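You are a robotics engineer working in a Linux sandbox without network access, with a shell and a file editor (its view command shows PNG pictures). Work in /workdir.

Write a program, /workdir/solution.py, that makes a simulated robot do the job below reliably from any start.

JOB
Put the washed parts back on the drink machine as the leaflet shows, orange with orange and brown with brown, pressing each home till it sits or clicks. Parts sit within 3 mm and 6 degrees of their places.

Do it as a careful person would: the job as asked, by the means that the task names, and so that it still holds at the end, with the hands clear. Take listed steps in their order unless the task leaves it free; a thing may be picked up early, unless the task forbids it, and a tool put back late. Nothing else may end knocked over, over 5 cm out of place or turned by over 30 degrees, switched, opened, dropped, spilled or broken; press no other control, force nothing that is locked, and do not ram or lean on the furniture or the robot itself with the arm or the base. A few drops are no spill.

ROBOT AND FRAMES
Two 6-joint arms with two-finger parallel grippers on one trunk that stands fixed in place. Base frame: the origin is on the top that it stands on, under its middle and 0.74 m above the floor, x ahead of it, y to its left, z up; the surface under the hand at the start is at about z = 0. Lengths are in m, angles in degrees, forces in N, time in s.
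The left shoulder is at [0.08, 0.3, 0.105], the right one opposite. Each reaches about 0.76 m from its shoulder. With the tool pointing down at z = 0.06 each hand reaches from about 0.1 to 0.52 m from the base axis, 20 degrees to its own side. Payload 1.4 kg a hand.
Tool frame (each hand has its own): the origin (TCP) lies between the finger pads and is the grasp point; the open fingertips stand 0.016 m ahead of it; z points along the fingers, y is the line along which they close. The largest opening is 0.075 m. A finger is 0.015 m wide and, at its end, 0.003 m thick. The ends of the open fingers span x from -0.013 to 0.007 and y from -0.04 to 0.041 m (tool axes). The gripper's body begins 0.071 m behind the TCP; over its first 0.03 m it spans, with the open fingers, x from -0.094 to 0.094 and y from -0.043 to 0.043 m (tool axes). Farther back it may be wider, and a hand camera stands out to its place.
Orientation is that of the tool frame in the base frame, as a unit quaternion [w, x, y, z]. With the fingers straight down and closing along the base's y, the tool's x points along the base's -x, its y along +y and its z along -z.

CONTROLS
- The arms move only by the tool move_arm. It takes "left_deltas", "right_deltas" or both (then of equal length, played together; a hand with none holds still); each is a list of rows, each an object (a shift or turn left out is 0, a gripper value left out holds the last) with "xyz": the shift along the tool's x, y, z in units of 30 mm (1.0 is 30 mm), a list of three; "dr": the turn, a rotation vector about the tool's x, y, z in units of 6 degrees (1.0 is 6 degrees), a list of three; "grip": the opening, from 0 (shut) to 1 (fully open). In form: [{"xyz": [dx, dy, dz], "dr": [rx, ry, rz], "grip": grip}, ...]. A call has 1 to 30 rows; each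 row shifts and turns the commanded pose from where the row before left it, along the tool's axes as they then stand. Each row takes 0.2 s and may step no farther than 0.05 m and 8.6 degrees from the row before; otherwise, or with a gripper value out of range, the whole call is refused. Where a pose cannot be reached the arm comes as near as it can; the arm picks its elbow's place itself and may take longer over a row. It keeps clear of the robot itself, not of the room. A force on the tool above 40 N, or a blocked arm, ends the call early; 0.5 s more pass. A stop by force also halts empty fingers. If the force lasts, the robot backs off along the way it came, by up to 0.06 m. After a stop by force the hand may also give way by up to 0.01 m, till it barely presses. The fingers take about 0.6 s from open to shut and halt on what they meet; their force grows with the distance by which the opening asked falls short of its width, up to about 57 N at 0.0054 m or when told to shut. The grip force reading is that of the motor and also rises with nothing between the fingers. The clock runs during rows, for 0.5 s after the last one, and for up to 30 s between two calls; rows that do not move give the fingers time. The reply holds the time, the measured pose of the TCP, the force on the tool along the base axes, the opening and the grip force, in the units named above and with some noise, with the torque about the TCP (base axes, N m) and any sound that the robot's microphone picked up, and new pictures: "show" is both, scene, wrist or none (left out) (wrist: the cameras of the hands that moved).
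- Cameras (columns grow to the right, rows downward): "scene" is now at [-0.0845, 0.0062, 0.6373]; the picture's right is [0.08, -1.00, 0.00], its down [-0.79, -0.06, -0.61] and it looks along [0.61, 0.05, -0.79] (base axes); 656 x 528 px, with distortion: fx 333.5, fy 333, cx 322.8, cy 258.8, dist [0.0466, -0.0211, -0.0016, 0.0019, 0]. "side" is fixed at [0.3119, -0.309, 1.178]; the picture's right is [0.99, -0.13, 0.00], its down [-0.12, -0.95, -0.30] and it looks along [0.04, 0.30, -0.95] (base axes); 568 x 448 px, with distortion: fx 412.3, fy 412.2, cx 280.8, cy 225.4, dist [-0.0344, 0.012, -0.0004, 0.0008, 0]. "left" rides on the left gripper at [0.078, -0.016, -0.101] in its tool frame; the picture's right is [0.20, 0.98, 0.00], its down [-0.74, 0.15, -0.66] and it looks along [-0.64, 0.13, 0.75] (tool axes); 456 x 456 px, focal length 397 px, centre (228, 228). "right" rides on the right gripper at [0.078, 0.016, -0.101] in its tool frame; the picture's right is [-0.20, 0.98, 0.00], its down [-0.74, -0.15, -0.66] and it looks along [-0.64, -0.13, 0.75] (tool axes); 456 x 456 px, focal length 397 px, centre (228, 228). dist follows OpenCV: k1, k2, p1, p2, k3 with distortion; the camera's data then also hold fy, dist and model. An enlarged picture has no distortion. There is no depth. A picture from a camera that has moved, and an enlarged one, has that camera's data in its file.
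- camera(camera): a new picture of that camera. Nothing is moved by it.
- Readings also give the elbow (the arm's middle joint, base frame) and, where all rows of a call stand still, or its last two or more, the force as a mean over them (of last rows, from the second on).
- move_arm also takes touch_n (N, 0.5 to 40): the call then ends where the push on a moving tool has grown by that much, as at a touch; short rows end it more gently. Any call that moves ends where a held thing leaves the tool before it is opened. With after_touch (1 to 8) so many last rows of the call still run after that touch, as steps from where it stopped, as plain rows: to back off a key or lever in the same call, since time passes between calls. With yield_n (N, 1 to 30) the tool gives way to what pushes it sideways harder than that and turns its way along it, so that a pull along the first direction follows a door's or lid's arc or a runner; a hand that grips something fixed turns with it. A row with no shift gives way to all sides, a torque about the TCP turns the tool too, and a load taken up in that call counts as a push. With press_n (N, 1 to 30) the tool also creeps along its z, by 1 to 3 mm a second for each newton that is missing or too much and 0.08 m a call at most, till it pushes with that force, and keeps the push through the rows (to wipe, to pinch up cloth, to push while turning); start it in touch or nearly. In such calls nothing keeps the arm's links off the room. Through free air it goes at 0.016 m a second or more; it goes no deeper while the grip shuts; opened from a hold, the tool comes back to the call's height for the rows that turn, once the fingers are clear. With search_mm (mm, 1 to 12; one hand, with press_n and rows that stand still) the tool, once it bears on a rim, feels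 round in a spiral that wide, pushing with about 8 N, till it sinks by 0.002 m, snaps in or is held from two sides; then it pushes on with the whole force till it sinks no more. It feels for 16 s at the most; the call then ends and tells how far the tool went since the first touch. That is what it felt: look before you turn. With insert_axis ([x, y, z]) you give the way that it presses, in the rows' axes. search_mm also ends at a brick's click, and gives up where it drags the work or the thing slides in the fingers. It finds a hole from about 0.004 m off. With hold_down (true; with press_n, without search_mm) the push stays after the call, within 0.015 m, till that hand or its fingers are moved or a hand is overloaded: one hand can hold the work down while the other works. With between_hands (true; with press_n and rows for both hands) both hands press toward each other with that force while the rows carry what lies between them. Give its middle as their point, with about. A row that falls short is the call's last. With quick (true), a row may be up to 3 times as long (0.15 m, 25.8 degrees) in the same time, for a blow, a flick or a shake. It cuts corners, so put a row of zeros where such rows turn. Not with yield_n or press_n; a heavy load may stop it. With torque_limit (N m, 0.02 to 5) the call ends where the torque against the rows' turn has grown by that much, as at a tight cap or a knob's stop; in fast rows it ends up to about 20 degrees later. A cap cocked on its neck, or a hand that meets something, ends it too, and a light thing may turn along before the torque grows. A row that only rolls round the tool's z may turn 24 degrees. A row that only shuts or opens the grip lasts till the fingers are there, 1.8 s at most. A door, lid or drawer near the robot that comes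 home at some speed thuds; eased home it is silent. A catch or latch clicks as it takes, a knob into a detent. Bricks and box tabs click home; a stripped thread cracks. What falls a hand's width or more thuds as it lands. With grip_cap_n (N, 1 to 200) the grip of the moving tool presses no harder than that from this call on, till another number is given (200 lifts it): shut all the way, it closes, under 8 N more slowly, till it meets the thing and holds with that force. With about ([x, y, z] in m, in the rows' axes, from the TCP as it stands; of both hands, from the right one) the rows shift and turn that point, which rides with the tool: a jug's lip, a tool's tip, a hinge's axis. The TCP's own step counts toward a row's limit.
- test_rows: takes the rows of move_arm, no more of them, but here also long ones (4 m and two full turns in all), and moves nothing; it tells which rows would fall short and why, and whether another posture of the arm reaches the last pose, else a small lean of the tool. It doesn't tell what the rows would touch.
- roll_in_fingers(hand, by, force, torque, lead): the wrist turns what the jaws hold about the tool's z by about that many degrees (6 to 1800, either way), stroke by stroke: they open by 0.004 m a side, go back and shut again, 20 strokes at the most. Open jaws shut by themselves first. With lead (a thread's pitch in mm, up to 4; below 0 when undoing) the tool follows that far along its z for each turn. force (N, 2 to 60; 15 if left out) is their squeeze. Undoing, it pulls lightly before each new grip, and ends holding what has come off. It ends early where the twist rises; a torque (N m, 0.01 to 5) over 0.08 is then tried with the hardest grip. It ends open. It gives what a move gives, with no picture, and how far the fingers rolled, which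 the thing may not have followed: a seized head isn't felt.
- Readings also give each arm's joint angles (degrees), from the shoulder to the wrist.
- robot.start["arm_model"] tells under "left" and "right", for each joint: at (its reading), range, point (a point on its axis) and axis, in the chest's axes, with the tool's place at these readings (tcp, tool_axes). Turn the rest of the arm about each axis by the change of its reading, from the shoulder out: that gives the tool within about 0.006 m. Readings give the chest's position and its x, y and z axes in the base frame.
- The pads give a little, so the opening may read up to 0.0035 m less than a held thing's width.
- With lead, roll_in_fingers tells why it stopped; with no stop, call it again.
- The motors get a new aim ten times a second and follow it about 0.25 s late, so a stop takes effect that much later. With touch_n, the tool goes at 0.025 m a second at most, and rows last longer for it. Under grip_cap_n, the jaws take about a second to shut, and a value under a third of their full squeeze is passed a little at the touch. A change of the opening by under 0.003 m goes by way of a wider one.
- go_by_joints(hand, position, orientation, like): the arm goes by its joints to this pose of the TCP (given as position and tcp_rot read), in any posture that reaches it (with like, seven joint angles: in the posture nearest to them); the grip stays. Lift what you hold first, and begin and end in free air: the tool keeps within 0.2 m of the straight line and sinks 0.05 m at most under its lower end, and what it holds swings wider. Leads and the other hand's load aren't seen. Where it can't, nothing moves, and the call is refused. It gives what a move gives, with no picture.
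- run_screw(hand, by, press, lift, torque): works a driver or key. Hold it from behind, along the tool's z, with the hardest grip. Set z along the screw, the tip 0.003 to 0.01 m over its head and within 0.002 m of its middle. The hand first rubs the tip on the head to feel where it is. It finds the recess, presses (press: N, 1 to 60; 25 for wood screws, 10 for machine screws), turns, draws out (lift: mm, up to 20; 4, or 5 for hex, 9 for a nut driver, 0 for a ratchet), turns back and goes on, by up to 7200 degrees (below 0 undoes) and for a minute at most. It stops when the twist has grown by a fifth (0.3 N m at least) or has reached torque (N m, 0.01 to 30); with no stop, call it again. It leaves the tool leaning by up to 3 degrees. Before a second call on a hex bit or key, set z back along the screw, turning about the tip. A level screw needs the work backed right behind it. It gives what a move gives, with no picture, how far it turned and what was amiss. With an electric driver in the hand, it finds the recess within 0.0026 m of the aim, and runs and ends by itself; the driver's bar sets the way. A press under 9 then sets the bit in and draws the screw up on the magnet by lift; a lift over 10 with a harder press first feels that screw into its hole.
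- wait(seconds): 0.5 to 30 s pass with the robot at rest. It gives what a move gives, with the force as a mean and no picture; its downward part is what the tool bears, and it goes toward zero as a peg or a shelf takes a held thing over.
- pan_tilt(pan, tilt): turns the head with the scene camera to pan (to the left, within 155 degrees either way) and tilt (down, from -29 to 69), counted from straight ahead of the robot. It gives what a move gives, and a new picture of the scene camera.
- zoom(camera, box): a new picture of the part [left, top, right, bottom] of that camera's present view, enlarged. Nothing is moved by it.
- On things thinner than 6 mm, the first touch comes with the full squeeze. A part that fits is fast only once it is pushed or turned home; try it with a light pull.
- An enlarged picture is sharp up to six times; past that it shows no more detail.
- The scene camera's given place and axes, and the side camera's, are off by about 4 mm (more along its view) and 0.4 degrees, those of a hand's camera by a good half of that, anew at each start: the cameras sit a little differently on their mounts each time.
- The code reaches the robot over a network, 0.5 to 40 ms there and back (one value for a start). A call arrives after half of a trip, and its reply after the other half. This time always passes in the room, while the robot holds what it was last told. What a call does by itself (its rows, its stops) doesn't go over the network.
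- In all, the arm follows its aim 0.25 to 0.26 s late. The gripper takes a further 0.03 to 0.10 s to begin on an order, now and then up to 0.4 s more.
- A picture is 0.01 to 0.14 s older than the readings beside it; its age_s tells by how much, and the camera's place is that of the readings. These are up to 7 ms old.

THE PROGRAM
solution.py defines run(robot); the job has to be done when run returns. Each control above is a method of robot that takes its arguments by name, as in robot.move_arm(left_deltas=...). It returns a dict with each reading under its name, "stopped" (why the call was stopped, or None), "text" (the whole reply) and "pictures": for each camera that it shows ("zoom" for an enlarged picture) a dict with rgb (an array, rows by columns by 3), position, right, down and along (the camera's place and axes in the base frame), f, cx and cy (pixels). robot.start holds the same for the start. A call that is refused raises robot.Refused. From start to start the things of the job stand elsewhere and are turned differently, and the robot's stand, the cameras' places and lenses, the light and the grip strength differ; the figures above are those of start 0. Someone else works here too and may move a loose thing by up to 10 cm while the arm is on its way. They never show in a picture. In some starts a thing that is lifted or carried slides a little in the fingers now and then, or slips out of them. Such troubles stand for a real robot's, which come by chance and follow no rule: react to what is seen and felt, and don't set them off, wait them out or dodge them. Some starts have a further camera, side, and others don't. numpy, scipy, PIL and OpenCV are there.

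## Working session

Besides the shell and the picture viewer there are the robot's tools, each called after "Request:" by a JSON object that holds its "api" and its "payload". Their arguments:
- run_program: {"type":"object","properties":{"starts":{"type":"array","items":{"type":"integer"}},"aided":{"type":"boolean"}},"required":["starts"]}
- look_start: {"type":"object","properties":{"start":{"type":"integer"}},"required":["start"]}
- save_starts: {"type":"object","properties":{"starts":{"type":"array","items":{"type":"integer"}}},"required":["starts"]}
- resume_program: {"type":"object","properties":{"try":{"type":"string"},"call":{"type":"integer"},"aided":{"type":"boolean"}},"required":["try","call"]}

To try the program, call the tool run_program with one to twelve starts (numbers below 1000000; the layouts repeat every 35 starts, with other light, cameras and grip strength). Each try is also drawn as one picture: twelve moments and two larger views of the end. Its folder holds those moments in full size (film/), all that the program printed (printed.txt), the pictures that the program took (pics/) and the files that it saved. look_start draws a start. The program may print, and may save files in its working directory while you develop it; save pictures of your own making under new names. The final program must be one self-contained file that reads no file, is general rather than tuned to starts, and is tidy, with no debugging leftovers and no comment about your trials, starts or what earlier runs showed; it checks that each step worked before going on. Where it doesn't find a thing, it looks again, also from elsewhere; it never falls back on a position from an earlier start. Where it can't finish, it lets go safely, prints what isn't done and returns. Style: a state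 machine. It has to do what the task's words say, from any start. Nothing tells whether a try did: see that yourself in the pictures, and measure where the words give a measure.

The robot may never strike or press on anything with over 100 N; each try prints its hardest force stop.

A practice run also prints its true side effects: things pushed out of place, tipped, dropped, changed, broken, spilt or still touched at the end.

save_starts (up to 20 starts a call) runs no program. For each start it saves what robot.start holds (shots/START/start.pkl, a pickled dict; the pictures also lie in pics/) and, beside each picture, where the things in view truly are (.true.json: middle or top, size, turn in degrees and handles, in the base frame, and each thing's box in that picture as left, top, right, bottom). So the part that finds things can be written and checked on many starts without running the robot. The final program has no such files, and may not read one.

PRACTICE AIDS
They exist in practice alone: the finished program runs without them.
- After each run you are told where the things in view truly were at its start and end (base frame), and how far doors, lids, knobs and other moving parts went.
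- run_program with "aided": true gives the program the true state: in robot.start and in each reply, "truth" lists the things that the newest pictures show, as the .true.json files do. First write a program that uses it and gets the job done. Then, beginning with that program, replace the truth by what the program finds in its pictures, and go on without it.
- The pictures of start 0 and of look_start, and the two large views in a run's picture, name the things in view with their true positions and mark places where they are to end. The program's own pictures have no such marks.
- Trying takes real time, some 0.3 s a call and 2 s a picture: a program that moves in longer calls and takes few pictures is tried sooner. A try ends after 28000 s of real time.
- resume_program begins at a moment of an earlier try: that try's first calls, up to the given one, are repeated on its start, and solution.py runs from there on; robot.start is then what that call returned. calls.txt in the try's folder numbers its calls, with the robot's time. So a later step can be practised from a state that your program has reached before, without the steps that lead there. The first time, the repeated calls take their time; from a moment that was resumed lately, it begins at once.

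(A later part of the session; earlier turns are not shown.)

```bash
cd /workdir; cat dev/hook.py; echo ------; cat dev/dry.py; echo -----; cat build.py; echo ----; cat dev/sub.py; echo ---; cat dev/replay.py; cat dev/sim.py
```

```text
# ===================== development harness (not part of the final file) =====================
import pickle, time as _time, traceback, base64, zlib, os
np.set_printoptions(precision=2, suppress=True, linewidth=200)
U6 = np.array([1e3] * 3 + [1 / DEG] * 3)
_LOG = open('log.txt', 'w'); _CALLS = []; _TRUTH = []; _N = [0]; _SNAPS = {}; _T0 = _time.time(); _PICS = [True]; TAG = ['']
def say(*a):
    print('[%d %.0fs]' % (_N[0], _time.time() - _T0), *a, file=_LOG, flush=True)
def six(T): return difference(np.eye(4), T) * U6
class Proxy:
    def __init__(s, robot): s._r = robot; s.start = robot.start; s.Refused = robot.Refused; _CALLS.append(('start', {}, s._strip(robot.start))); s._truth(robot.start); 'SNAP' in globals() and s._fake()
    def _fake(s): s.start = {**s.start, 'pictures': {h: dict(right=[1, 0, 0], down=[0, 1, 0], along=[0, 0, 1], position=[0, 0, 0]) for h in ('left', 'right')}}
    def _strip(s, r): return {**r, 'pictures': {c: {k: v for k, v in p.items() if k != 'rgb'} for c, p in r.get('pictures', {}).items()}}
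    def _truth(s, r):
        t = r.get('truth')
        if t: _TRUTH.append((_N[0], t['things'] if isinstance(t, dict) else t))
    def __getattr__(s, name):
        def f(**kw):
            r = getattr(s._r, name)(**kw); _N[0] += 1; _CALLS.append((name, kw, s._strip(r))); s._truth(r); _CALLS[-1][2]['n'] = _N[0]
            for c, pic in r.get('pictures', {}).items(): cv2.imwrite('p%03d%s.png' % (_N[0], c), np.asarray(pic['rgb'])[..., ::-1])
            h = 'left' if 'left_deltas' in kw else 'right' if 'right_deltas' in kw else kw.get('hand')
            if h:
                known = ('time', 'left_', 'right_', 'chest', 'head', 'left joints', 'right joints')
                extra = [l for l in r['text'].split('\n') if l and not l.startswith(known)]
                say('   .', h[0], len(kw.get(h + '_deltas', [])), {k: v for k, v in kw.items() if 'deltas' not in k} or '', 't', r['time'], 'F', r[h + '_force'], 'w %.1f/%.0f' % (r[h + '_width'] * 1e3, r[h + '_finger_force']), *extra)
            return r
        return f
def overlay(view, sets, k=1):
    im = np.clip(255 * (view.rgb / 255) ** 0.75, 0, 255).astype(np.uint8)
    if k != 1: im = cv2.resize(im, None, fx=k, fy=k, interpolation=cv2.INTER_CUBIC)
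    im = np.ascontiguousarray(im)
    for e in sets:
        if e.view is view:
            for (u, v), s in zip((view.pixels(e.local()) + .5) * k - .5, e.agreement()):
                cv2.circle(im, (int(u * 8), int(v * 8)), 7, (0, 255, 0) if s > .4 else (255, 0, 255), -1, cv2.LINE_AA, 3)
    return im
def draw(sets, tag=''):
    views = list({id(e.view): e.view for e in sets}.values())
    ims = []
    for v in views:
        im = overlay(v, sets, 640 / v.size[1]); ims.append(im[::-1, ::-1] if v.size[0] == v.size[1] else im)
    if ims: cv2.imwrite('v%03d%s.jpg' % (_N[0], tag), np.hstack(ims)[..., ::-1], [cv2.IMWRITE_JPEG_QUALITY, 88])
def per_body(sets):
    d = {}
    for e in sets: d.setdefault(getattr(e.body, 'title', e.body.name).replace('left ', 'L').replace('right ', 'R'), []).append(e.agreement())
    return ' '.join('%s:%.2f/%d' % (k, np.concatenate(v).mean(), sum(map(len, v))) for k, v in d.items())
def frames_of(b): return [b.machine, b.head, *b.mats.values(), *b.parts, *(f for a in b.arms.values() for f in (a.hand, a.eye))]
def plain(o): return {k: v for k, v in vars(o).items() if isinstance(v, (np.ndarray, int, float, str, bool, type(None))) and k not in ('parent', 'held')}
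def vplain(v): return None if v is None else plain(v) | {'rgb': None}
def vmake(d, parent):
    if d is None: return None
    v = View.__new__(View); vars(v).update(d); v.parent = parent; return v
JOB = [None]
def snapshot(b, key=None, **more):
    F = frames_of(b); j = JOB[0]
    job = j and dict(v=plain(j), todo=[b.parts.index(p) for p in j.todo], arm=j.arm and j.arm.side, grasp=j.grasp and replace(j.grasp, arm=j.grasp.arm.side).__dict__)
    _SNAPS[key or _N[0]] = pickle.dumps(dict(frames=[(plain(f), F.index(f.parent) if f.parent in F else None) for f in F], bench=plain(b), ov=vplain(b.overview), job=job,
        arms={s: (plain(a), plain(a.offsets) | {'inverse': None, 'known': None}, F.index(a.held) if a.held else None, vplain(a.view)) for s, a in b.arms.items()}, more=more))
def restore(b, blob, note=True, j=None):
    d = pickle.loads(blob); F = frames_of(b)
    for f, (v, p) in zip(F, d['frames']): vars(f).update({k: x for k, x in v.items() if k != 'home' or 'NEWHOME' not in globals()}); f.parent = None if p is None else F[p]
    vars(b).update(d['bench']); b.overview = vmake(d['ov'], b.head)
    for s, (v, o, h, w) in d['arms'].items(): a = b.arms[s]; vars(a).update(v); vars(a.offsets).update(o); a.view = vmake(w, a.eye); a.hand.shape = hand_shape(a.eye.local); a.offsets.solve(); a.held = None if h is None else F[h]; a.span = a.held.kind.width if a.held and not a.span else a.span; a.note(b.robot.start) if note else (a.reckon(), [setattr(f, 'local', shift(y=k * a.width / 2)) for k, f in zip(SIDES, a.fingers)])
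    if j:
        s = d['job']; vars(j).update(s['v']); j.todo = [b.parts[i] for i in s['todo']]; j.arm = s['arm'] and b.arms[s['arm']]; j.grasp = s['grasp'] and Grasp(**{**s['grasp'], 'arm': b.arms[s['grasp']['arm']]})
    return d['more']
def true_error(b, p, since=0):
    ts = [t for n, ts in _TRUTH[-4:] if n >= since for t in ts if t['name'].endswith(p.name) and 'centre' in t and (p.name != 'canister' or 'lid' not in t['name'])]
    if not ts: return ''
    o = np.array([.289, .040 if b.machine.world[1, 3] > -.01 else -.06, 0]); e = carry(inverse(b.machine.world), p.middle)
    t = min(ts[::-1], key=lambda t: round(np.linalg.norm(t['centre'] - o - e), 2)); c = (t['centre'] - o) / MM
    return 'TRUE off %s yaw %s tilt %s ERR %s' % ((c - carry(p.home, p.shape.middle) / MM).round(), t.get('yaw'), t.get('tilt'), (e / MM - c).round(1))
def where(b, p): return (difference(b.machine.world @ p.home, p.world) * U6).round(1)
_look = Bench.look
def look(b, arm, subject=None, watcher=None, *a, **k):
    h0 = arm.hand.world; s0 = None if subject is None else subject.local; t = _time.time(); n0 = _N[0] + 1; snapshot(b, ('pre', n0), side=arm.side, subject=subject and b.parts.index(subject), helped=bool(watcher)); r = _look(b, arm, subject, watcher, *a, **k)
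    snapshot(b, ('look', n0), side=arm.side, subject=subject and b.parts.index(subject), eyes=[v.world for v in {id(e.view): e.view for e in b.seen}.values()], tag=TAG[0])
    w = where(b, subject) if subject else None
    say('  look', arm.name[0] + ('+' if watcher else ''), r if not isinstance(r, float) else round(r, 2), 'hand', (difference(h0, arm.hand.world) * U6).round(1),
        *(('subj %.2f' % b.sight(subject), (difference(s0, subject.local) * U6).round(1)) if subject else ()), *(('AT', w) if subject and abs(w[:3]).max() < 160 else ()), '%.1fs' % (_time.time() - t), subject and true_error(b, subject, n0) or '', *(['GONE', g] if (g := [p.title for p in b.missing(b.parts) if p is not subject]) else []), '\n        ', 'delta', ((arm.q - arm.read) / DEG).round(2), per_body(b.seen))
    if _PICS[0]: draw(b.seen)
    return r
Bench.look = look
def logged(name):
    f = getattr(Bench, name)
    def g(b, part, *a, **k):
        t = _time.time(); s0 = part.local; w0 = part.world; k0 = b.sight(part); n0 = _N[0] + 1
        name != 'shifted' and snapshot(b, (name, n0), subject=b.parts.index(part))
        r = f(b, part, *a, **k)
        if r or name != 'shifted': say('  ' + name, part.title, r, '%.2f' % k0, (difference(w0, part.world) * U6).round(1), 'NOW', six(part.world).round(), '%.1fs' % (_time.time() - t), true_error(b, part))
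        name == 'search' and _PICS[0] and draw(b.seen); return r
    setattr(Bench, name, g)
for _name in ('search', 'search_all', 'shifted'): logged(_name)
_found = Bench.found
def found(b, view, part, *a):
    r = _found(b, view, part, *a)
    if r > .25: say('    found %.2f like %.2f' % (r, likeness(view, part, b.scene)), six(part.world).round())
    return r
Bench.found = found
_route = Room.route
def route(s, *a, **k):
    t = _time.time(); r = _route(s, *a, **k)
    if _time.time() - t > 1.5: say('  route', len(r), '%.1fs' % (_time.time() - t))
    return r
Room.route = route
_after = Job.after
def after(j, s, t): say('TROUBLE', repr(t), [f.name for f in traceback.extract_tb(t.__traceback__) if f.name != 'g'][1:]); dump(); return None if globals().get('STRICT') else _after(j, s, t)
Job.after = after
_pb = Job.put_back
def put_back(j):
    r = _pb(j)
    if 'SKIP' not in globals() or not j.todo: return r
    gone = [j.todo.pop(0)]
    for p in list(j.todo):
        if any(p.goes_on(g) for g in gone): gone.append(p); j.todo.remove(p)
    say('SKIPPED', [p.title for p in gone]); j.failures = Counter(); j.gate = j.misses = 0; return j.plan if j.todo else j.finish
Job.put_back = put_back
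def wrap_states():
    import functools
    def wrap(name, f):
        @functools.wraps(f)
        def g(j, *a):
            JOB[0] = j; TAG[0] = name; snapshot(j.bench, _N[0] or 'zero', state=name) if _N[0] not in _SNAPS else 0
            say('==', name, j.part.title if j.todo else '', *a, *(('grasp', j.grasp.arm.name, '%.1f' % j.grasp.strain, six(j.grasp.grip).round(), j.grasp.spot is not None and six(j.grasp.spot).round()) if name == 'pick' else ()))
            if name == 'plan': dump()
            return f(j, *a)
        return g
    for name in STATES:
        if hasattr(Job, name): setattr(Job, name, wrap(name, getattr(Job, name)))
STATES = 'survey plan pick lift set_down carry align enter press release shove check finish search recover put_back regrip review'.split()
def dump(): pickle.dump(dict(calls=_CALLS, snaps=_SNAPS), open('calls.pkl', 'wb'))
def run(robot):
    try:
        wrap_states(); j = JOB[0] = Job(Proxy(robot)); state = None
        if 'SNAP' in globals(): more = restore(j.bench, SNAP, j=j); state = getattr(j, globals().get('STATE') or more['state'])
        if 'ONLY' in globals(): j.todo = [p for p in j.todo if p.name in ONLY or p.title in ONLY]
        if 'test' in globals(): test(j)
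        else: j.run(state)
    except Exception: say(traceback.format_exc()); print(traceback.format_exc()[-300:])
    finally: dump(); say('END')
------
"""dry run of the whole job with a perfect robot: planning only"""
import os;os.environ['OMP_NUM_THREADS']=os.environ['OPENBLAS_NUM_THREADS']='1'
exec(open('/workdir/dev/sim.py').read())
NOTE=[];ROWS=[0]
def moved(a,q,opening=None):
    if np.isnan(q).any(): raise Trouble('nan')
    if a.chain.leeway(q)<1: NOTE.append('LEE%d'%a.chain.leeway(q))
    put_arm(a,a.chain.tool(q),a.width if opening is None else opening);return True
def travel(a,path,pace=30,opening=None,**k): ROWS[0]+=len(a.paced(path,pace))+6;return moved(a,path[-1],opening)
Arm.travel=travel
Arm.feel=lambda a,goals: moved(a,a.chain.joints(goals[-1]))
Arm.approach=Arm.push=lambda a,goal,*x,**k: moved(a,a.chain.joints(goal))
Arm.ease=lambda a: True
Arm.grip=lambda a,o,*x: moved(a,a.q,o or (J.kind.width if J.todo else 0))
Bench.look=Bench.sight=Bench.find_fingers=lambda *a,**k: 1.0
Bench.survey=lambda b: None
Bench.missing=lambda b,p: []
Arm.clicked=property(lambda a:True,lambda a,v:None)
_route=Room.route
def route(s,g):
    t=time.time();r=_route(s,g);t=time.time()-t
    if t>2: NOTE.append('%s:%s:%.0fs'%(J.todo and J.part.title,STATE.__name__,t))
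    return r
Room.route=route
if os.path.exists('/workdir/dev/dry_more.py'): exec(open('/workdir/dev/dry_more.py').read())
for n in map(int,sys.argv[1:]):
    b=bench(n);J=Job(b.robot);J.bench=b;J.todo=list(b.parts);STATE=J.survey;NOTE.clear();t0=time.time();ROWS[0]=0
    while STATE:
        try:
            if STATE.__name__=='set_down': NOTE.append('stage:'+J.part.title)
            STATE=STATE()
        except Trouble as e:
            NOTE.append('FAIL %s %s: %s'%(J.todo and J.part.title,STATE.__name__,e))
            if not J.todo: break
            p=J.todo.pop(0);p.parent=b.machine;p.local=p.home;STATE=J.plan if J.todo else None
            for s,a in b.arms.items(): a.held=None;put_arm(a,aside(s))
    print(n,'%.0fs'%(time.time()-t0),'travel %.0fs'%(ROWS[0]*.2),NOTE,flush=True)
-----
"""build.py [final] [test.py] [RUN_DIR:CALL]  -> solution.py"""
import sys, glob, pickle, base64, zlib
args = sys.argv[1:]
text = ''.join(open(f).read() for f in sorted(glob.glob('/workdir/src/*.py')))
if 'final' not in args:
    text += open('/workdir/dev/hook.py').read()
    for a in args:
        if ':' in a:
            d, n = a.split(':'); snaps = pickle.load(open(glob.glob('/workdir/runs/%s*/calls.pkl' % d)[0], 'rb'))['snaps']
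            text += '\nSNAP = zlib.decompress(base64.b64decode(%r)); _N[0] = %d\n' % (base64.b64encode(zlib.compress(snaps[int(n)])), int(n))
        elif '=' in a: text += '\n' + a + '\n'
        else: text += '\n' + open(a).read()
open('/workdir/solution.py', 'w').write(text)
compile(text, 'solution.py', 'exec'); print(text.count('\n'), 'lines')
----
def sub(p, *pairs):
    p='/workdir/'+p;s=open(p).read()
    for a,b in pairs:
        assert s.count(a)==1,(p,a,s.count(a))
        s=s.replace(a,b)
    open(p,'w').write(s)
def between(p,a,b,new):
    p='/workdir/'+p;s=open(p).read();i=s.index(a);j=s.index(b,i) if b else len(s);open(p,'w').write(s[:i]+new+s[j:])
---
"""offline access to a run's snapshots: j=job_at('016',60)"""
import os
exec(open('/workdir/dev/sim.py').read())
_cwd=os.getcwd();os.makedirs('/tmp/w',exist_ok=True);os.chdir('/tmp/w');exec(open('/workdir/dev/hook.py').read());os.chdir(_cwd)
_LOG=sys.stdout;_PICS[0]=False
_RUNS={}
def run_data(run):
    if run not in _RUNS:
        d=glob.glob('/workdir/runs/%s*'%run)[0];_RUNS[run]=d,pickle.load(open(d+'/calls.pkl','rb'))
    return _RUNS[run]
def pic_at(run,n):
    d,D=run_data(run);r=next(c[2] for c in D['calls'] if c[2].get('n')==n);(cam,p),=r['pictures'].items()
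    return {**r,'pictures':{cam:{**p,'rgb':cv2.imread('%s/p%03d%s.png'%(d,n,cam))[...,::-1]}}}
class Tape:
    def __init__(s,run,n): s.run,s.n=run,n;s.start={**pickle.load(open('/workdir/shots/0/start.pkl','rb'))}
    def camera(s,**k): s.n+=1;return pic_at(s.run,s.n-1)
    zoom=pan_tilt=camera
def job_at(run,key):
    d,D=run_data(run);n=key if isinstance(key,int) else key[1];j=Job(Tape(run,n));JOB[0]=j;j.more=restore(j.bench,D['snaps'][key],False,j);_N[0]=n;return j
"""offline bench from saved starts: exec(open('dev/sim.py').read())"""
import sys,glob,pickle,time,json
exec(''.join(open(f).read() for f in sorted(glob.glob('/workdir/src/*.py'))))
exec(open('/workdir/dev/layouts.py').read())
np.set_printoptions(precision=2,suppress=True,linewidth=200)
U6=np.array([1e3]*3+[1/DEG]*3)
def six(T): return difference(np.eye(4),T)*U6
class Fake:
    def __init__(s,start): s.start=start
def bench(n):
    st,T=layout(n);b=Bench(Fake(st));b.machine.local=shift(289,40 if n!=13 else -60)
    for s,k in((1,'orange canister'),(-1,'cocoa canister')): b.mats[s].local=pose(None,[*T[k]['centre'][:2],0])@spin(z=T[k]['yaw']+90)
    b.head.local=camera_pose(st['pictures']['scene']);b.overview=View(st['pictures']['scene'],b.head)
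    return b
def put_arm(a,T,width=75):
    a.read=a.chain.joints(T);a.width=width
    for s,f in zip(SIDES,a.fingers): f.local=shift(y=s*width/2)
    a.reckon()
def render(b,frame,f=397,size=(456,456),centre=None,k=1,flip=False):
    v=View(dict(f=f/k,cx=(centre or size)[0]/(1 if centre else 2)/k,cy=(centre or size)[1]/(1 if centre else 2)/k,rgb=np.zeros((size[1]//k,size[0]//k,3))),frame)
    px=np.stack(np.meshgrid(np.arange(v.size[0]),np.arange(v.size[1])),-1).reshape(-1,2).astype(float)
    d,n,c=trace(b.scene,v.world[:3,3],v.rays(px));c[c[:,0]<0]=(150,120,170)
    im=(c*(0.6+0.3*n[:,2:]+0.15*n[:,1:2])*1.3).clip(0,255).reshape(v.size[1],v.size[0],3).astype(np.uint8)
    return im[::-1,::-1] if flip else im
```

```bash
cd /workdir; cat src/20_solids.py src/30_shapes.py src/50_kinematics.py
```

```text
# --------------------------------------------------------------------------
# Solids: what a ray meets, and where the edges run (measures in mm)
# --------------------------------------------------------------------------

EDGE_STEP = 1.237 * MM
FAR = 9.0
UNKNOWN = (-1, -1, -1)
AXES = {"z": np.eye(3), "x": turn([0, 90 * DEG, 0]), "y": turn([-90 * DEG, 0, 0])}


def along_line(a, b):
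    count = int(np.linalg.norm(b - a) / EDGE_STEP) + 1
    share = (np.arange(count)[:, None] + 0.5) / count
    return a + (b - a) * share, np.tile(unit(b - a), (count, 1))


class Block:
    """A convex piece; a plain one hides what is behind it but shows no edges."""

    def __init__(self, corners, colour, plain=False):
        self.corners = np.asarray(corners, float) * MM
        self.colour = colour
        hull = ConvexHull(self.corners)
        planes = hull.equations
        self.planes = planes[np.unique(planes.round(6), axis=0, return_index=True)[1]]
        creases = {tuple(sorted(set(hull.simplices[i]) & set(hull.simplices[j])))
                   for i, beside in enumerate(hull.neighbors) for j in beside
                   if planes[i, :3] @ planes[j, :3] < 0.97}
        self.lines = [] if plain else [along_line(*self.corners[list(ends)])
                                       for ends in sorted(creases)]


def box(xs, ys, zs, colour, plain=False):
    return Block([(x, y, z) for x in xs for y in ys for z in zs], colour, plain)


class Turned:
    """A piece turned about an axis from a profile of (radius, height) points."""

    def __init__(self, profile, colour, at=(0, 0, 0), axis="z", plain=False):
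        self.profile = np.asarray(profile, float) * MM
        self.colour = colour
        self.plain = plain
        self.place = pose(AXES[axis], np.asarray(at) * MM)
        radius, heights = self.profile[:, 0].max(), self.profile[:, 1]
        self.corners = carry(self.place, [(x, y, z) for x in (-radius, radius) for y in (-radius, radius)
                                          for z in (heights.min(), heights.max())])
        self.lines = [] if plain else [self.circle(r, h) for r, h in self.profile if r > 0]
        section = np.vstack([self.profile, self.profile * [-1, 1]])
        self.sides = ConvexHull([*section, *section - [0, 1e-5]]).equations

    def circle(self, radius, height):
        angle = np.linspace(0, 2 * np.pi, int(2 * np.pi * radius / EDGE_STEP) + 1, endpoint=False)
        cos, sin, zero = np.cos(angle), np.sin(angle), np.zeros_like(angle)
        return (carry(self.place, np.c_[radius * cos, radius * sin, zero + height]),
                np.c_[-sin, cos, zero] @ self.place[:3, :3].T)

    def core(self):
        heights = self.profile[:, 1]
        return carry(self.place, np.linspace(heights.min(), heights.max(), 20)[:, None] * [0, 0, 1])

    def outline(self, eye):
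        """The lines along which the sides turn away from the eye."""
        x, y, z = carry(inverse(self.place), eye)
        lines = []
        for (r0, h0), (r1, h1) in zip(self.profile, self.profile[1:]):
            if self.plain or h0 == h1:
                continue
            ratio = (r0 + (r1 - r0) * (z - h0) / (h1 - h0)) / np.hypot(x, y)
            for side in (-1, 1) if abs(ratio) < 1 else ():
                angle = np.arctan2(y, x) + side * np.arccos(ratio)
                ends = [(r * np.cos(angle), r * np.sin(angle), h) for r, h in ((r0, h0), (r1, h1))]
                lines.append(along_line(*carry(self.place, ends)))
        return lines

    def distance(self, points):
        """How far points lie outside, were the piece filled."""
        local = carry(inverse(self.place), points)
        return (np.c_[np.hypot(local[:, 0], local[:, 1]), local[:, 2], np.ones(len(local))] @ self.sides.T).max(1)

    def cast(self, eye, rays):
        origin, ways = carry(inverse(self.place), eye), rays @ self.place[:3, :3]
        best, normal = np.full(len(rays), FAR), np.zeros((len(rays), 3))
        for (r0, h0), (r1, h1) in zip(self.profile, self.profile[1:]):
            if h0 == h1:
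                roots = [(h0 - origin[2]) / ways[:, 2]]
            else:
                slope = (r1 - r0) / (h1 - h0)
                radius = r0 + slope * (origin[2] - h0)
                a = ways[:, 0] ** 2 + ways[:, 1] ** 2 - (slope * ways[:, 2]) ** 2
                b = ways[:, :2] @ origin[:2] - radius * slope * ways[:, 2]
                root = np.sqrt(b * b - a * (origin[:2] @ origin[:2] - radius ** 2))
                roots = [(-b - root) / a, (-b + root) / a]
            for depth in roots:
                point = origin + ways * depth[:, None]
                reach = np.hypot(point[:, 0], point[:, 1])
                within = (reach - r0) * (reach - r1) if h0 == h1 else (point[:, 2] - h0) * (point[:, 2] - h1)
                hit = (within <= 0) & (depth > 0) & (depth < best)
                best[hit] = depth[hit]
                normal[hit] = np.c_[point[hit, :2] / reach[hit, None] * (h1 - h0), np.full(hit.sum(), r0 - r1)]
        return best, unit(normal) @ self.place[:3, :3].T


class Shape:
    def __init__(self, *pieces):
        self.blocks = [p for p in pieces if isinstance(p, Block)]
        self.turned = [p for p in pieces if isinstance(p, Turned)]
        self.lines = [line for p in pieces for line in p.lines]
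        self.points = np.vstack([np.zeros((0, 3)), *(line[0] for line in self.lines)])
        corners = np.vstack([p.corners for p in pieces])
        self.low, self.high = corners.min(0), corners.max(0)
        self.middle, self.bounds = (self.low + self.high) / 2, np.array(list(product(*zip(self.low, self.high))))
        if self.blocks:
            most = max(len(b.planes) for b in self.blocks)
            self.planes = np.array([np.resize(b.planes, (most, 4)) for b in self.blocks])
            self.colours = np.array([b.colour for b in self.blocks], float)

    def edges(self, eye):
        lines = self.lines + [line for p in self.turned for line in p.outline(eye)]
        if not lines:
            return np.zeros((0, 3)), np.zeros((0, 3))
        return np.vstack([line[0] for line in lines]), np.vstack([line[1] for line in lines])

    def distance(self, points):
        """How far points lie outside, or a little less."""
        gaps = [piece.distance(points) for piece in self.turned]
        if self.blocks:
            gaps.append((self.planes @ np.vstack([points.T, np.ones(len(points))])).max(1).min(0))
        return np.min(gaps, 0)

    def cast(self, eye, rays):
        """Which rays come near, and the depth, normal and colour of what each meets first."""
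        low, high = ((corner - eye)[:, None] / rays.T.copy() for corner in (self.low - MM, self.high + MM))
        near = np.flatnonzero(np.maximum(low, high).min(0) > np.minimum(low, high).max(0, initial=0))
        rays = rays[near]
        depth, normal, colour = np.full(len(near), FAR), np.zeros((len(near), 3)), np.zeros((len(near), 3))
        if self.blocks and len(near):
            slope = self.planes[..., :3] @ rays.T
            cross = -(self.planes @ [*eye, 1])[..., None] / slope
            entry = np.where(slope < 0, cross, -FAR)
            enter = entry.max(1)
            enter[(enter > np.where(slope >= 0, cross, FAR).min(1)) | (enter <= 0)] = FAR
            rows, first = np.arange(len(near)), enter.argmin(0)
            depth, colour = enter[first, rows], self.colours[first]
            normal = self.planes[first, entry[first, :, rows].argmax(1), :3]
        for piece in self.turned if len(near) else ():
            other, facing = piece.cast(eye, rays)
            hit = other < depth
            depth[hit], normal[hit], colour[hit] = other[hit], facing[hit], piece.colour
        return near, depth, normal, colour


class Body(Frame):
    def __init__(self, name, shape, local=None, parent=None):
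        super().__init__(local, parent)
        self.name, self.shape = name, shape
        self.berth = 22 * MM if name in ("arm", "hand", "finger") else 0.0

    @property
    def middle(self):
        return carry(self.world, self.shape.middle)


def trace(bodies, eye, rays):
    """Depth, normal and colour of the first surface along each ray."""
    depth = np.full(len(rays), FAR)
    normal = np.tile([0.0, 0.0, 1.0], (len(rays), 1))
    colour = np.full((len(rays), 3), -1.0)
    with np.errstate(divide="ignore", invalid="ignore"):
        for body in bodies:
            place = body.world
            near, other, facing, tint = body.shape.cast(carry(inverse(place), eye), rays @ place[:3, :3])
            hit = other < depth[near]
            index = near[hit]
            depth[index], normal[index], colour[index] = other[hit], facing[hit] @ place[:3, :3].T, tint[hit]
    return depth, normal * -np.sign((normal * rays).sum(1))[:, None], colour


# --------------------------------------------------------------------------
# The machine, its parts and the hand (mm; x away from the robot, z up)
# --------------------------------------------------------------------------

DARK, BLACK, GREY = (66, 66, 72), (25, 25, 25), (48, 48, 46)
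WHITE, STEEL, WOOD = (215, 218, 215), (125, 127, 138), (125, 100, 65)
GREEN, BLUE, SLATE, BEECH = (65, 155, 95), (60, 115, 185), (118, 135, 140), (200, 182, 130)
LEFT, RIGHT = 1, -1
SIDES = (LEFT, RIGHT)
NAMES = {LEFT: "left", RIGHT: "right"}
TINT = {LEFT: (235, 130, 35), RIGHT: (105, 58, 48)}


def both(half, middle=0.0):
    return middle - half, middle + half


def tray(xs, half, zs, wall, colour, y=0.0):
    """Four walls round a rectangle."""
    return [box((xs[0], xs[0] + wall), both(half, y), zs, colour),
            box((xs[1] - wall, xs[1]), both(half, y), zs, colour),
            *(box(xs, (y + s * half, y + s * (half - wall)), zs, colour) for s in SIDES)]


def machine_shape():
    pieces = [box((36.3, 169.5), both(109.9), (0, 171.9), DARK),
              box((-46, 36.3), both(109.9), (115, 124.6), DARK),
              box((-69, 36.3), both(109.9), (0, 7.8), DARK)]
    for s in SIDES:
        rail = [(-69, 109.9), (-69, 101.2), (-55.8, 96.1), (36.3, 96.1), (36.3, 109.9)]
        pieces += [Turned([(0, 124.65), (7.5, 124.65)], BLACK, (0, 50 * s, 0)),
                   box((56.1, 146.4), both(22.1, 50 * s), (171, 172), TINT[s]),
                   *tray((42.2, 160.5), 32.3, (171.9, 178.3), 3.2, DARK, 50 * s),
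                   box((-46, -30.5), (100.8 * s, 109.9 * s), (124.6, 160), DARK),
                   box((-46, -41.2), (94.3 * s, 100.8 * s), (124.6, 160), DARK),
                   box((-35.1, -30.5), (94.3 * s, 100.8 * s), (124.6, 160), DARK),
                   Block([(x, y * s, z) for x, y in rail for z in (7.8, 17.6)], DARK)]
    return Shape(*pieces)


def mat_shape(side):
    pieces = [box((-180, 190), (-133 * side, 156.4 * side), (0, 8), SLATE),
              box(both(13.3, -140), both(13.3, 57 * side), (8, 28.3), WOOD),
              box(both(15.3, -140), both(15.3, -10 * side), (8, 20), WOOD)]
    for x in (-40, 40):
        pieces.append(box(both(3.9, x), both(12.2, -73 * side), (8, 15), WOOD))
        pieces += [box(both(3.9, x), both(1.9, 10.3 * s - 73 * side), (15, 22.6), WOOD) for s in SIDES]
    if side == RIGHT:
        pieces += tray(both(106.7, 25), 8.9, (8, 23.5), 5.7, WOOD, 113)
    return Shape(*pieces)


def pan_shape(side):
    return Shape(box(both(47.5), both(95), (0, 3), STEEL), *tray(both(47.5), 95, (0, 17.4), 2.4, STEEL),
                 *(box(both(45.1), (84.5 * s, 92.6 * s), (3, 10.2), STEEL) for s in SIDES))


def grille_shape(side):
    slots = [box(both(33.5), both(1.5, s * (15.1 + 11.3 * i)), (2, 3.05), UNKNOWN) for s in SIDES for i in range(7)]
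    return Shape(box(both(43.6), both(91), (0, 3), STEEL), box(both(36), both(1.4), (3, 20.6), STEEL), *slots)


def nozzle_shape(side):
    return Shape(Turned([(0, 0), (5, 0), (7, 3), (7, 20.6), (13.3, 20.6), (13.3, 31.7), (9.2, 31.7), (9.2, 22.9),
                         (3.9, 22.9), (3.9, 1)], BLUE))


def funnel_shape(side):
    return Shape(Turned([(0, 0), (6.6, 0), (8.6, 3), (8.6, 9), (26.9, 22.7), (26.9, 36.8), (23.6, 36.8), (23.6, 22.6),
                         (5, 11), (5, 1)], WHITE))


def trap_shape(side):
    return Shape(Turned([(14.3, 0), (23, 0), (23, 5), (26.9, 5), (26.9, 14.6), (14.3, 14.6), (14.3, 0.01)], GREEN))


def canister_shape(side):
    spout, wide = (-69.9, -40.2), both(17.1)
    pieces = [*tray((-40.2, 69.6), 28, (0, 80), 2.9, WHITE), box((-39, 68.5), both(27), (1, 30), WHITE, plain=True),
              box(spout, wide, (8.7, 15), WHITE), box((-69.9, -60.5), wide, (31.8, 45.2), WHITE),
              box((-49.6, -40.2), wide, (31.8, 45.2), WHITE), box((-40.3, -39), both(22), (55.3, 74.1), TINT[side])]
    for s in SIDES:
        pieces += [box(spout, (8.5 * s, 17.1 * s), (15, 31.8), WHITE),
                   box((-60.5, -49.6), (6.5 * s, 17.1 * s), (31.8, 45.2), WHITE),
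                   box((-25.4, 55), (27 * s, 28.1 * s), (40, 68.2), TINT[side])]
    return Shape(*pieces)


def auger_shape(side):
    return Shape(Turned([(0, -75.3), (7.4, -75.3), (7.4, -54), (0, -54)], BLACK, axis="x"),
                 Turned([(6.7, -54), (6.7, 65)], UNKNOWN, axis="x"),
                 Turned([(6.9, 65), (2.5, 75.7), (0, 75.7)], DARK, axis="x"))


def chute_shape(side):
    tint = TINT[side]
    return Shape(box(both(24.8), both(20.4), (38.3, 42.9), tint), box((-24.8, -22.1), both(20.4), (0, 38.3), tint),
                 box(both(5, 14.8), both(5.9), (28.9, 38.3), tint, plain=True),
                 *(box((-24.8, 10.6), (17.7 * s, 20.4 * s), (0, 38.3), tint) for s in SIDES))


def lid_shape(side):
    tint = TINT[side]
    return Shape(box(both(55.9), both(28.7), (5, 8), tint), box(both(23.9), both(6.5), (8, 20.2), tint),
                 box(both(50.8), both(23.9), (0, 5), tint))


def panel_shape(side):
    discs = [Turned([(0, -2.7), (11, -2.7)], TINT[s], (-50 * s, 0, 35), "y") for s in SIDES]
    return Shape(box(both(100), both(2.5), (0, 54.8), WHITE), *discs)


def finger_shape(s):
    def section(z, xs, ys):
        return [(x, s * y, z) for x in xs for y in ys]

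    tip, knee = section(16, (-7.2, 5.2), (0, 2.2)), section(-13.1, (-30, 6.1), (0.3, 6.8))
    root = section(-56.6, (-67.3, 6.8), (2.7, 24.6))
    foot = section(-56, (-72, 9), (1, 25)) + section(-72, (-88, 9), (1, 25))
    return Shape(Block(tip + knee, GREY), Block(knee + root, GREY), Block(foot, UNKNOWN, plain=True))


def hand_shape(mount):
    """The gripper's body, and the camera on its bracket."""
    camera = carry(mount, box(both(15), both(15), (-30, -2), UNKNOWN).corners) / MM
    ends = np.array([(-15, 0, -128), camera.mean(0) - [4, 0, 0]])
    bracket = [end + [0, y, z] for end in ends for y in both(7) for z in both(7)]
    return Shape(box((-94, 8), both(44), (-97, -71), UNKNOWN, plain=True), post(32, (-200, -97), (-44, 0, 0)),
                 Block(camera, UNKNOWN, plain=True), Block(bracket, UNKNOWN, plain=True))


def post(radius, heights, at=(0, 0, 0)):
    low, high = heights
    return Turned([(0, low), (radius, low), (radius, high), (0, high)], UNKNOWN, at, plain=True)


def trunk_shape():
    """The robot's mast and the feet of its arms."""
    return Shape(post(52, (0, 50)), post(30, (50, 500), (-15, 0, 0)),
                 *(post(45, (0, 140), (60, 300 * s, 0)) for s in SIDES),
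                 *(box((22, 98), both(105, 300 * s), (0, 5), UNKNOWN, plain=True) for s in SIDES))


def table_shape():
    return Shape(box((-360, 570), (-1200, 455), (-20, 0), BEECH, plain=True))


def keep_out_shape():
    """The room behind and beside the mats, where other things stand."""
    return Shape(box((362, 600), both(280), (0, 140), UNKNOWN, plain=True),
                 box((390, 600), both(280), (0, 600), UNKNOWN, plain=True),
                 box((10, 200), (-800, -480), (0, 70), UNKNOWN, plain=True))


# --------------------------------------------------------------------------
# Kinematics of an arm, and the room that it takes
# --------------------------------------------------------------------------

UPPER_ARM, FOREARM, FOREARM_DROP, WRIST = 264.0, 245.0, 60.0, 74.1
TOOL = shift(44.0, 0, 166.3)
JOINTS = [0, 1, 3, 4, 5, 6]


def turns(axis, angles):
    """Poses that turn about one axis (0, 1 or 2) by each of the angles."""
    result = np.tile(np.eye(4), (*np.shape(angles), 1, 1))
    i, j = (axis + 1) % 3, (axis + 2) % 3
    result[..., i, i] = result[..., j, j] = np.cos(angles)
    result[..., j, i], result[..., i, j] = np.sin(angles), -np.sin(angles)
    return result


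class Chain:
    """Joint angles (rad) to poses and back, for one set or many at a time."""

    def __init__(self, start, name, side):
        model = start["arm_model"][name]
        points = np.array(model["point"]) + start["chest position"]
        self.side = side
        self.base = pose(None, [*points[0, :2], points[1, 2]])
        self.shoulder = np.linalg.norm(points[1, :2] - points[0, :2])
        self.limits = np.array(model["range"])[JOINTS].T * DEG

    def links(self, q):
        """The frames just past each joint, and the tool's."""
        q = np.moveaxis(q, -1, 0)
        frames = [self.base @ turns(2, -self.side * q[0])]
        for offset, axis, angle in ((shift(self.shoulder / MM), 1, q[1]), (shift(z=UPPER_ARM), 1, q[2]),
                                    (shift(-FOREARM_DROP, 0, FOREARM), 1, q[3]),
                                    (shift(z=WRIST), 0, self.side * (np.pi / 2 - q[4])),
                                    (np.eye(4), 2, -self.side * q[5])):
            frames.append(frames[-1] @ offset @ turns(axis, angle))
        return frames + [frames[-1] @ TOOL]

    def tool(self, q):
        return self.links(q)[-1]

    def screws(self, frames):
        """The motion of all that lies past each joint as it turns, in the base's axes."""
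        return np.stack([sign * adjoint(frame)[..., 3 + axis] for frame, axis, sign
                         in zip(frames, (2, 1, 1, 1, 0, 2), (-self.side, 1, 1, 1, -self.side, -self.side))], -1)

    def jacobian(self, q):
        """The tool's motion, in its own axes, for each joint's."""
        frames = self.links(q)
        return adjoint(inverse(frames[-1])) @ self.screws(frames)

    def joints(self, tool):
        """The angles for a pose of the tool; not a number where it is too far."""
        wrist = inverse(self.base) @ tool @ inverse(TOOL)
        azimuth = np.arctan2(wrist[..., 1, 3], wrist[..., 0, 3])
        wrist = turns(2, -azimuth) @ wrist
        pitch = np.arctan2(wrist[..., 0, 2], wrist[..., 2, 2]) % (2 * np.pi)
        out = (wrist[..., 0, 3] - self.shoulder) / MM - WRIST * np.sin(pitch)
        up = wrist[..., 2, 3] / MM - WRIST * np.cos(pitch)
        lower = np.hypot(FOREARM, FOREARM_DROP)
        with np.errstate(invalid="ignore"):
            bend = np.arccos((out ** 2 + up ** 2 - UPPER_ARM ** 2 - lower ** 2) / (2 * UPPER_ARM * lower))
        shoulder = np.arctan2(out, up) - np.arctan2(lower * np.sin(bend), UPPER_ARM + lower * np.cos(bend))
        elbow = bend + np.arctan2(FOREARM_DROP, FOREARM)
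        return np.stack([-self.side * azimuth, shoulder, elbow, pitch - shoulder - elbow,
                         np.pi / 2 + self.side * np.arcsin(np.clip(wrist[..., 1, 2], -1, 1)),
                         -self.side * np.arctan2(wrist[..., 1, 0], wrist[..., 1, 1])], -1)

    def leeway(self, q):
        """Degrees left before a joint's end, the stretched elbow or the wrist's dead point."""
        low, high = self.limits + np.array([[0, 0, 30, 0, 15, 0], [0, 0, -15, 0, -15, 0]]) * DEG
        return np.nan_to_num(np.minimum(q - low, high - q).min(-1) / DEG, nan=-90.0)


def beads(a, b, count):
    """Spheres (x, y, z, radius) in a row, from mm to m."""
    return np.linspace(a, b, count) * MM


def finger_beads(s, opening):
    rows = []
    for x, y, count in (((-12, -31, -68), (0, 0.3, 2.7), 5), ((-12, -31, -68), (3, 7, 25), 6),
                        ((6, 6, 7), (0, 0.3, 2.7), 5), ((6, 6, 7), (3, 7, 25), 6), ((-3, -12, -30), (3, 7, 25), 4)):
        path = np.c_[x, y, (16, -13, -57), np.zeros(3)]
        rows += [beads(path[0], path[1], count), beads(path[1], path[2], count + 1)[1:]]
    rows += [beads((-82, y, -65, 7), (1, y, -65, 7), 7) for y in (6, 19)]
    return (np.vstack(rows) + [0, opening / 2, 0, 0]) * [1, s, 1, 1]


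def hand_beads(mount, opening):
    camera = (*carry(mount, [0, 0, -11 * MM]) / MM, 19)
    palm = [(-82, -32), (-82, 32), (-4, 32), (-4, -32)]
    return np.vstack([*(finger_beads(s, opening) for s in SIDES),
                      *(beads((*a, -84, 13), (*b, -84, 13), 6)[1:] for a, b in zip(palm, palm[1:] + palm[:1])),
                      beads((-44, 0, -110, 30), (-44, 0, -180, 30), 4), beads((-80, 0, -108, 20), camera, 2),
                      beads((-15, 0, -128, 7), (*camera[:3], 7), 9)])


LINK_BEADS = {1: beads((0, 0, 0, 45), (0, 0, UPPER_ARM, 42), 8),
              2: np.vstack([beads((-45, 0, 40, 42), (-FOREARM_DROP, 0, FOREARM, 40), 7)]),
              3: np.vstack([beads((-55, 0, 0, 40), (-55, 0, WRIST, 42), 3)])}


def place_beads(frames, spheres):
    centres = carry_each(frames, spheres[:, :3])
    return np.concatenate([centres, np.broadcast_to(spheres[:, 3:], (*centres.shape[:-1], 1))], -1)


def clearance(spheres, bodies, enough=36 * MM):
    """The least gap (m) between each set of spheres and the bodies, up to what is enough."""
    flat = spheres.reshape(-1, 4)
    gaps = np.full(len(flat), enough)
    reach = flat[:, 3:] + enough + max((body.berth for body in bodies), default=0)
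    low, high = (flat[:, :3] - reach).min(0, initial=FAR), (flat[:, :3] + reach).max(0, initial=-FAR)
    for body in bodies:
        place, shape = body.world, body.shape
        if (abs(carry(place, shape.middle) - (low + high) / 2)
                > (abs(place[:3, :3]) @ (shape.high - shape.low) + high - low) / 2).any():
            continue
        local = carry(inverse(place), flat[:, :3])
        radii = flat[:, 3] + body.berth
        near = np.flatnonzero(np.maximum(shape.low - local, local - shape.high).max(1) - radii < gaps)
        if len(near):
            gaps[near] = np.minimum(gaps[near], shape.distance(local[near]) - radii[near])
    return gaps.reshape(spheres.shape[:-1]).min(-1)
```

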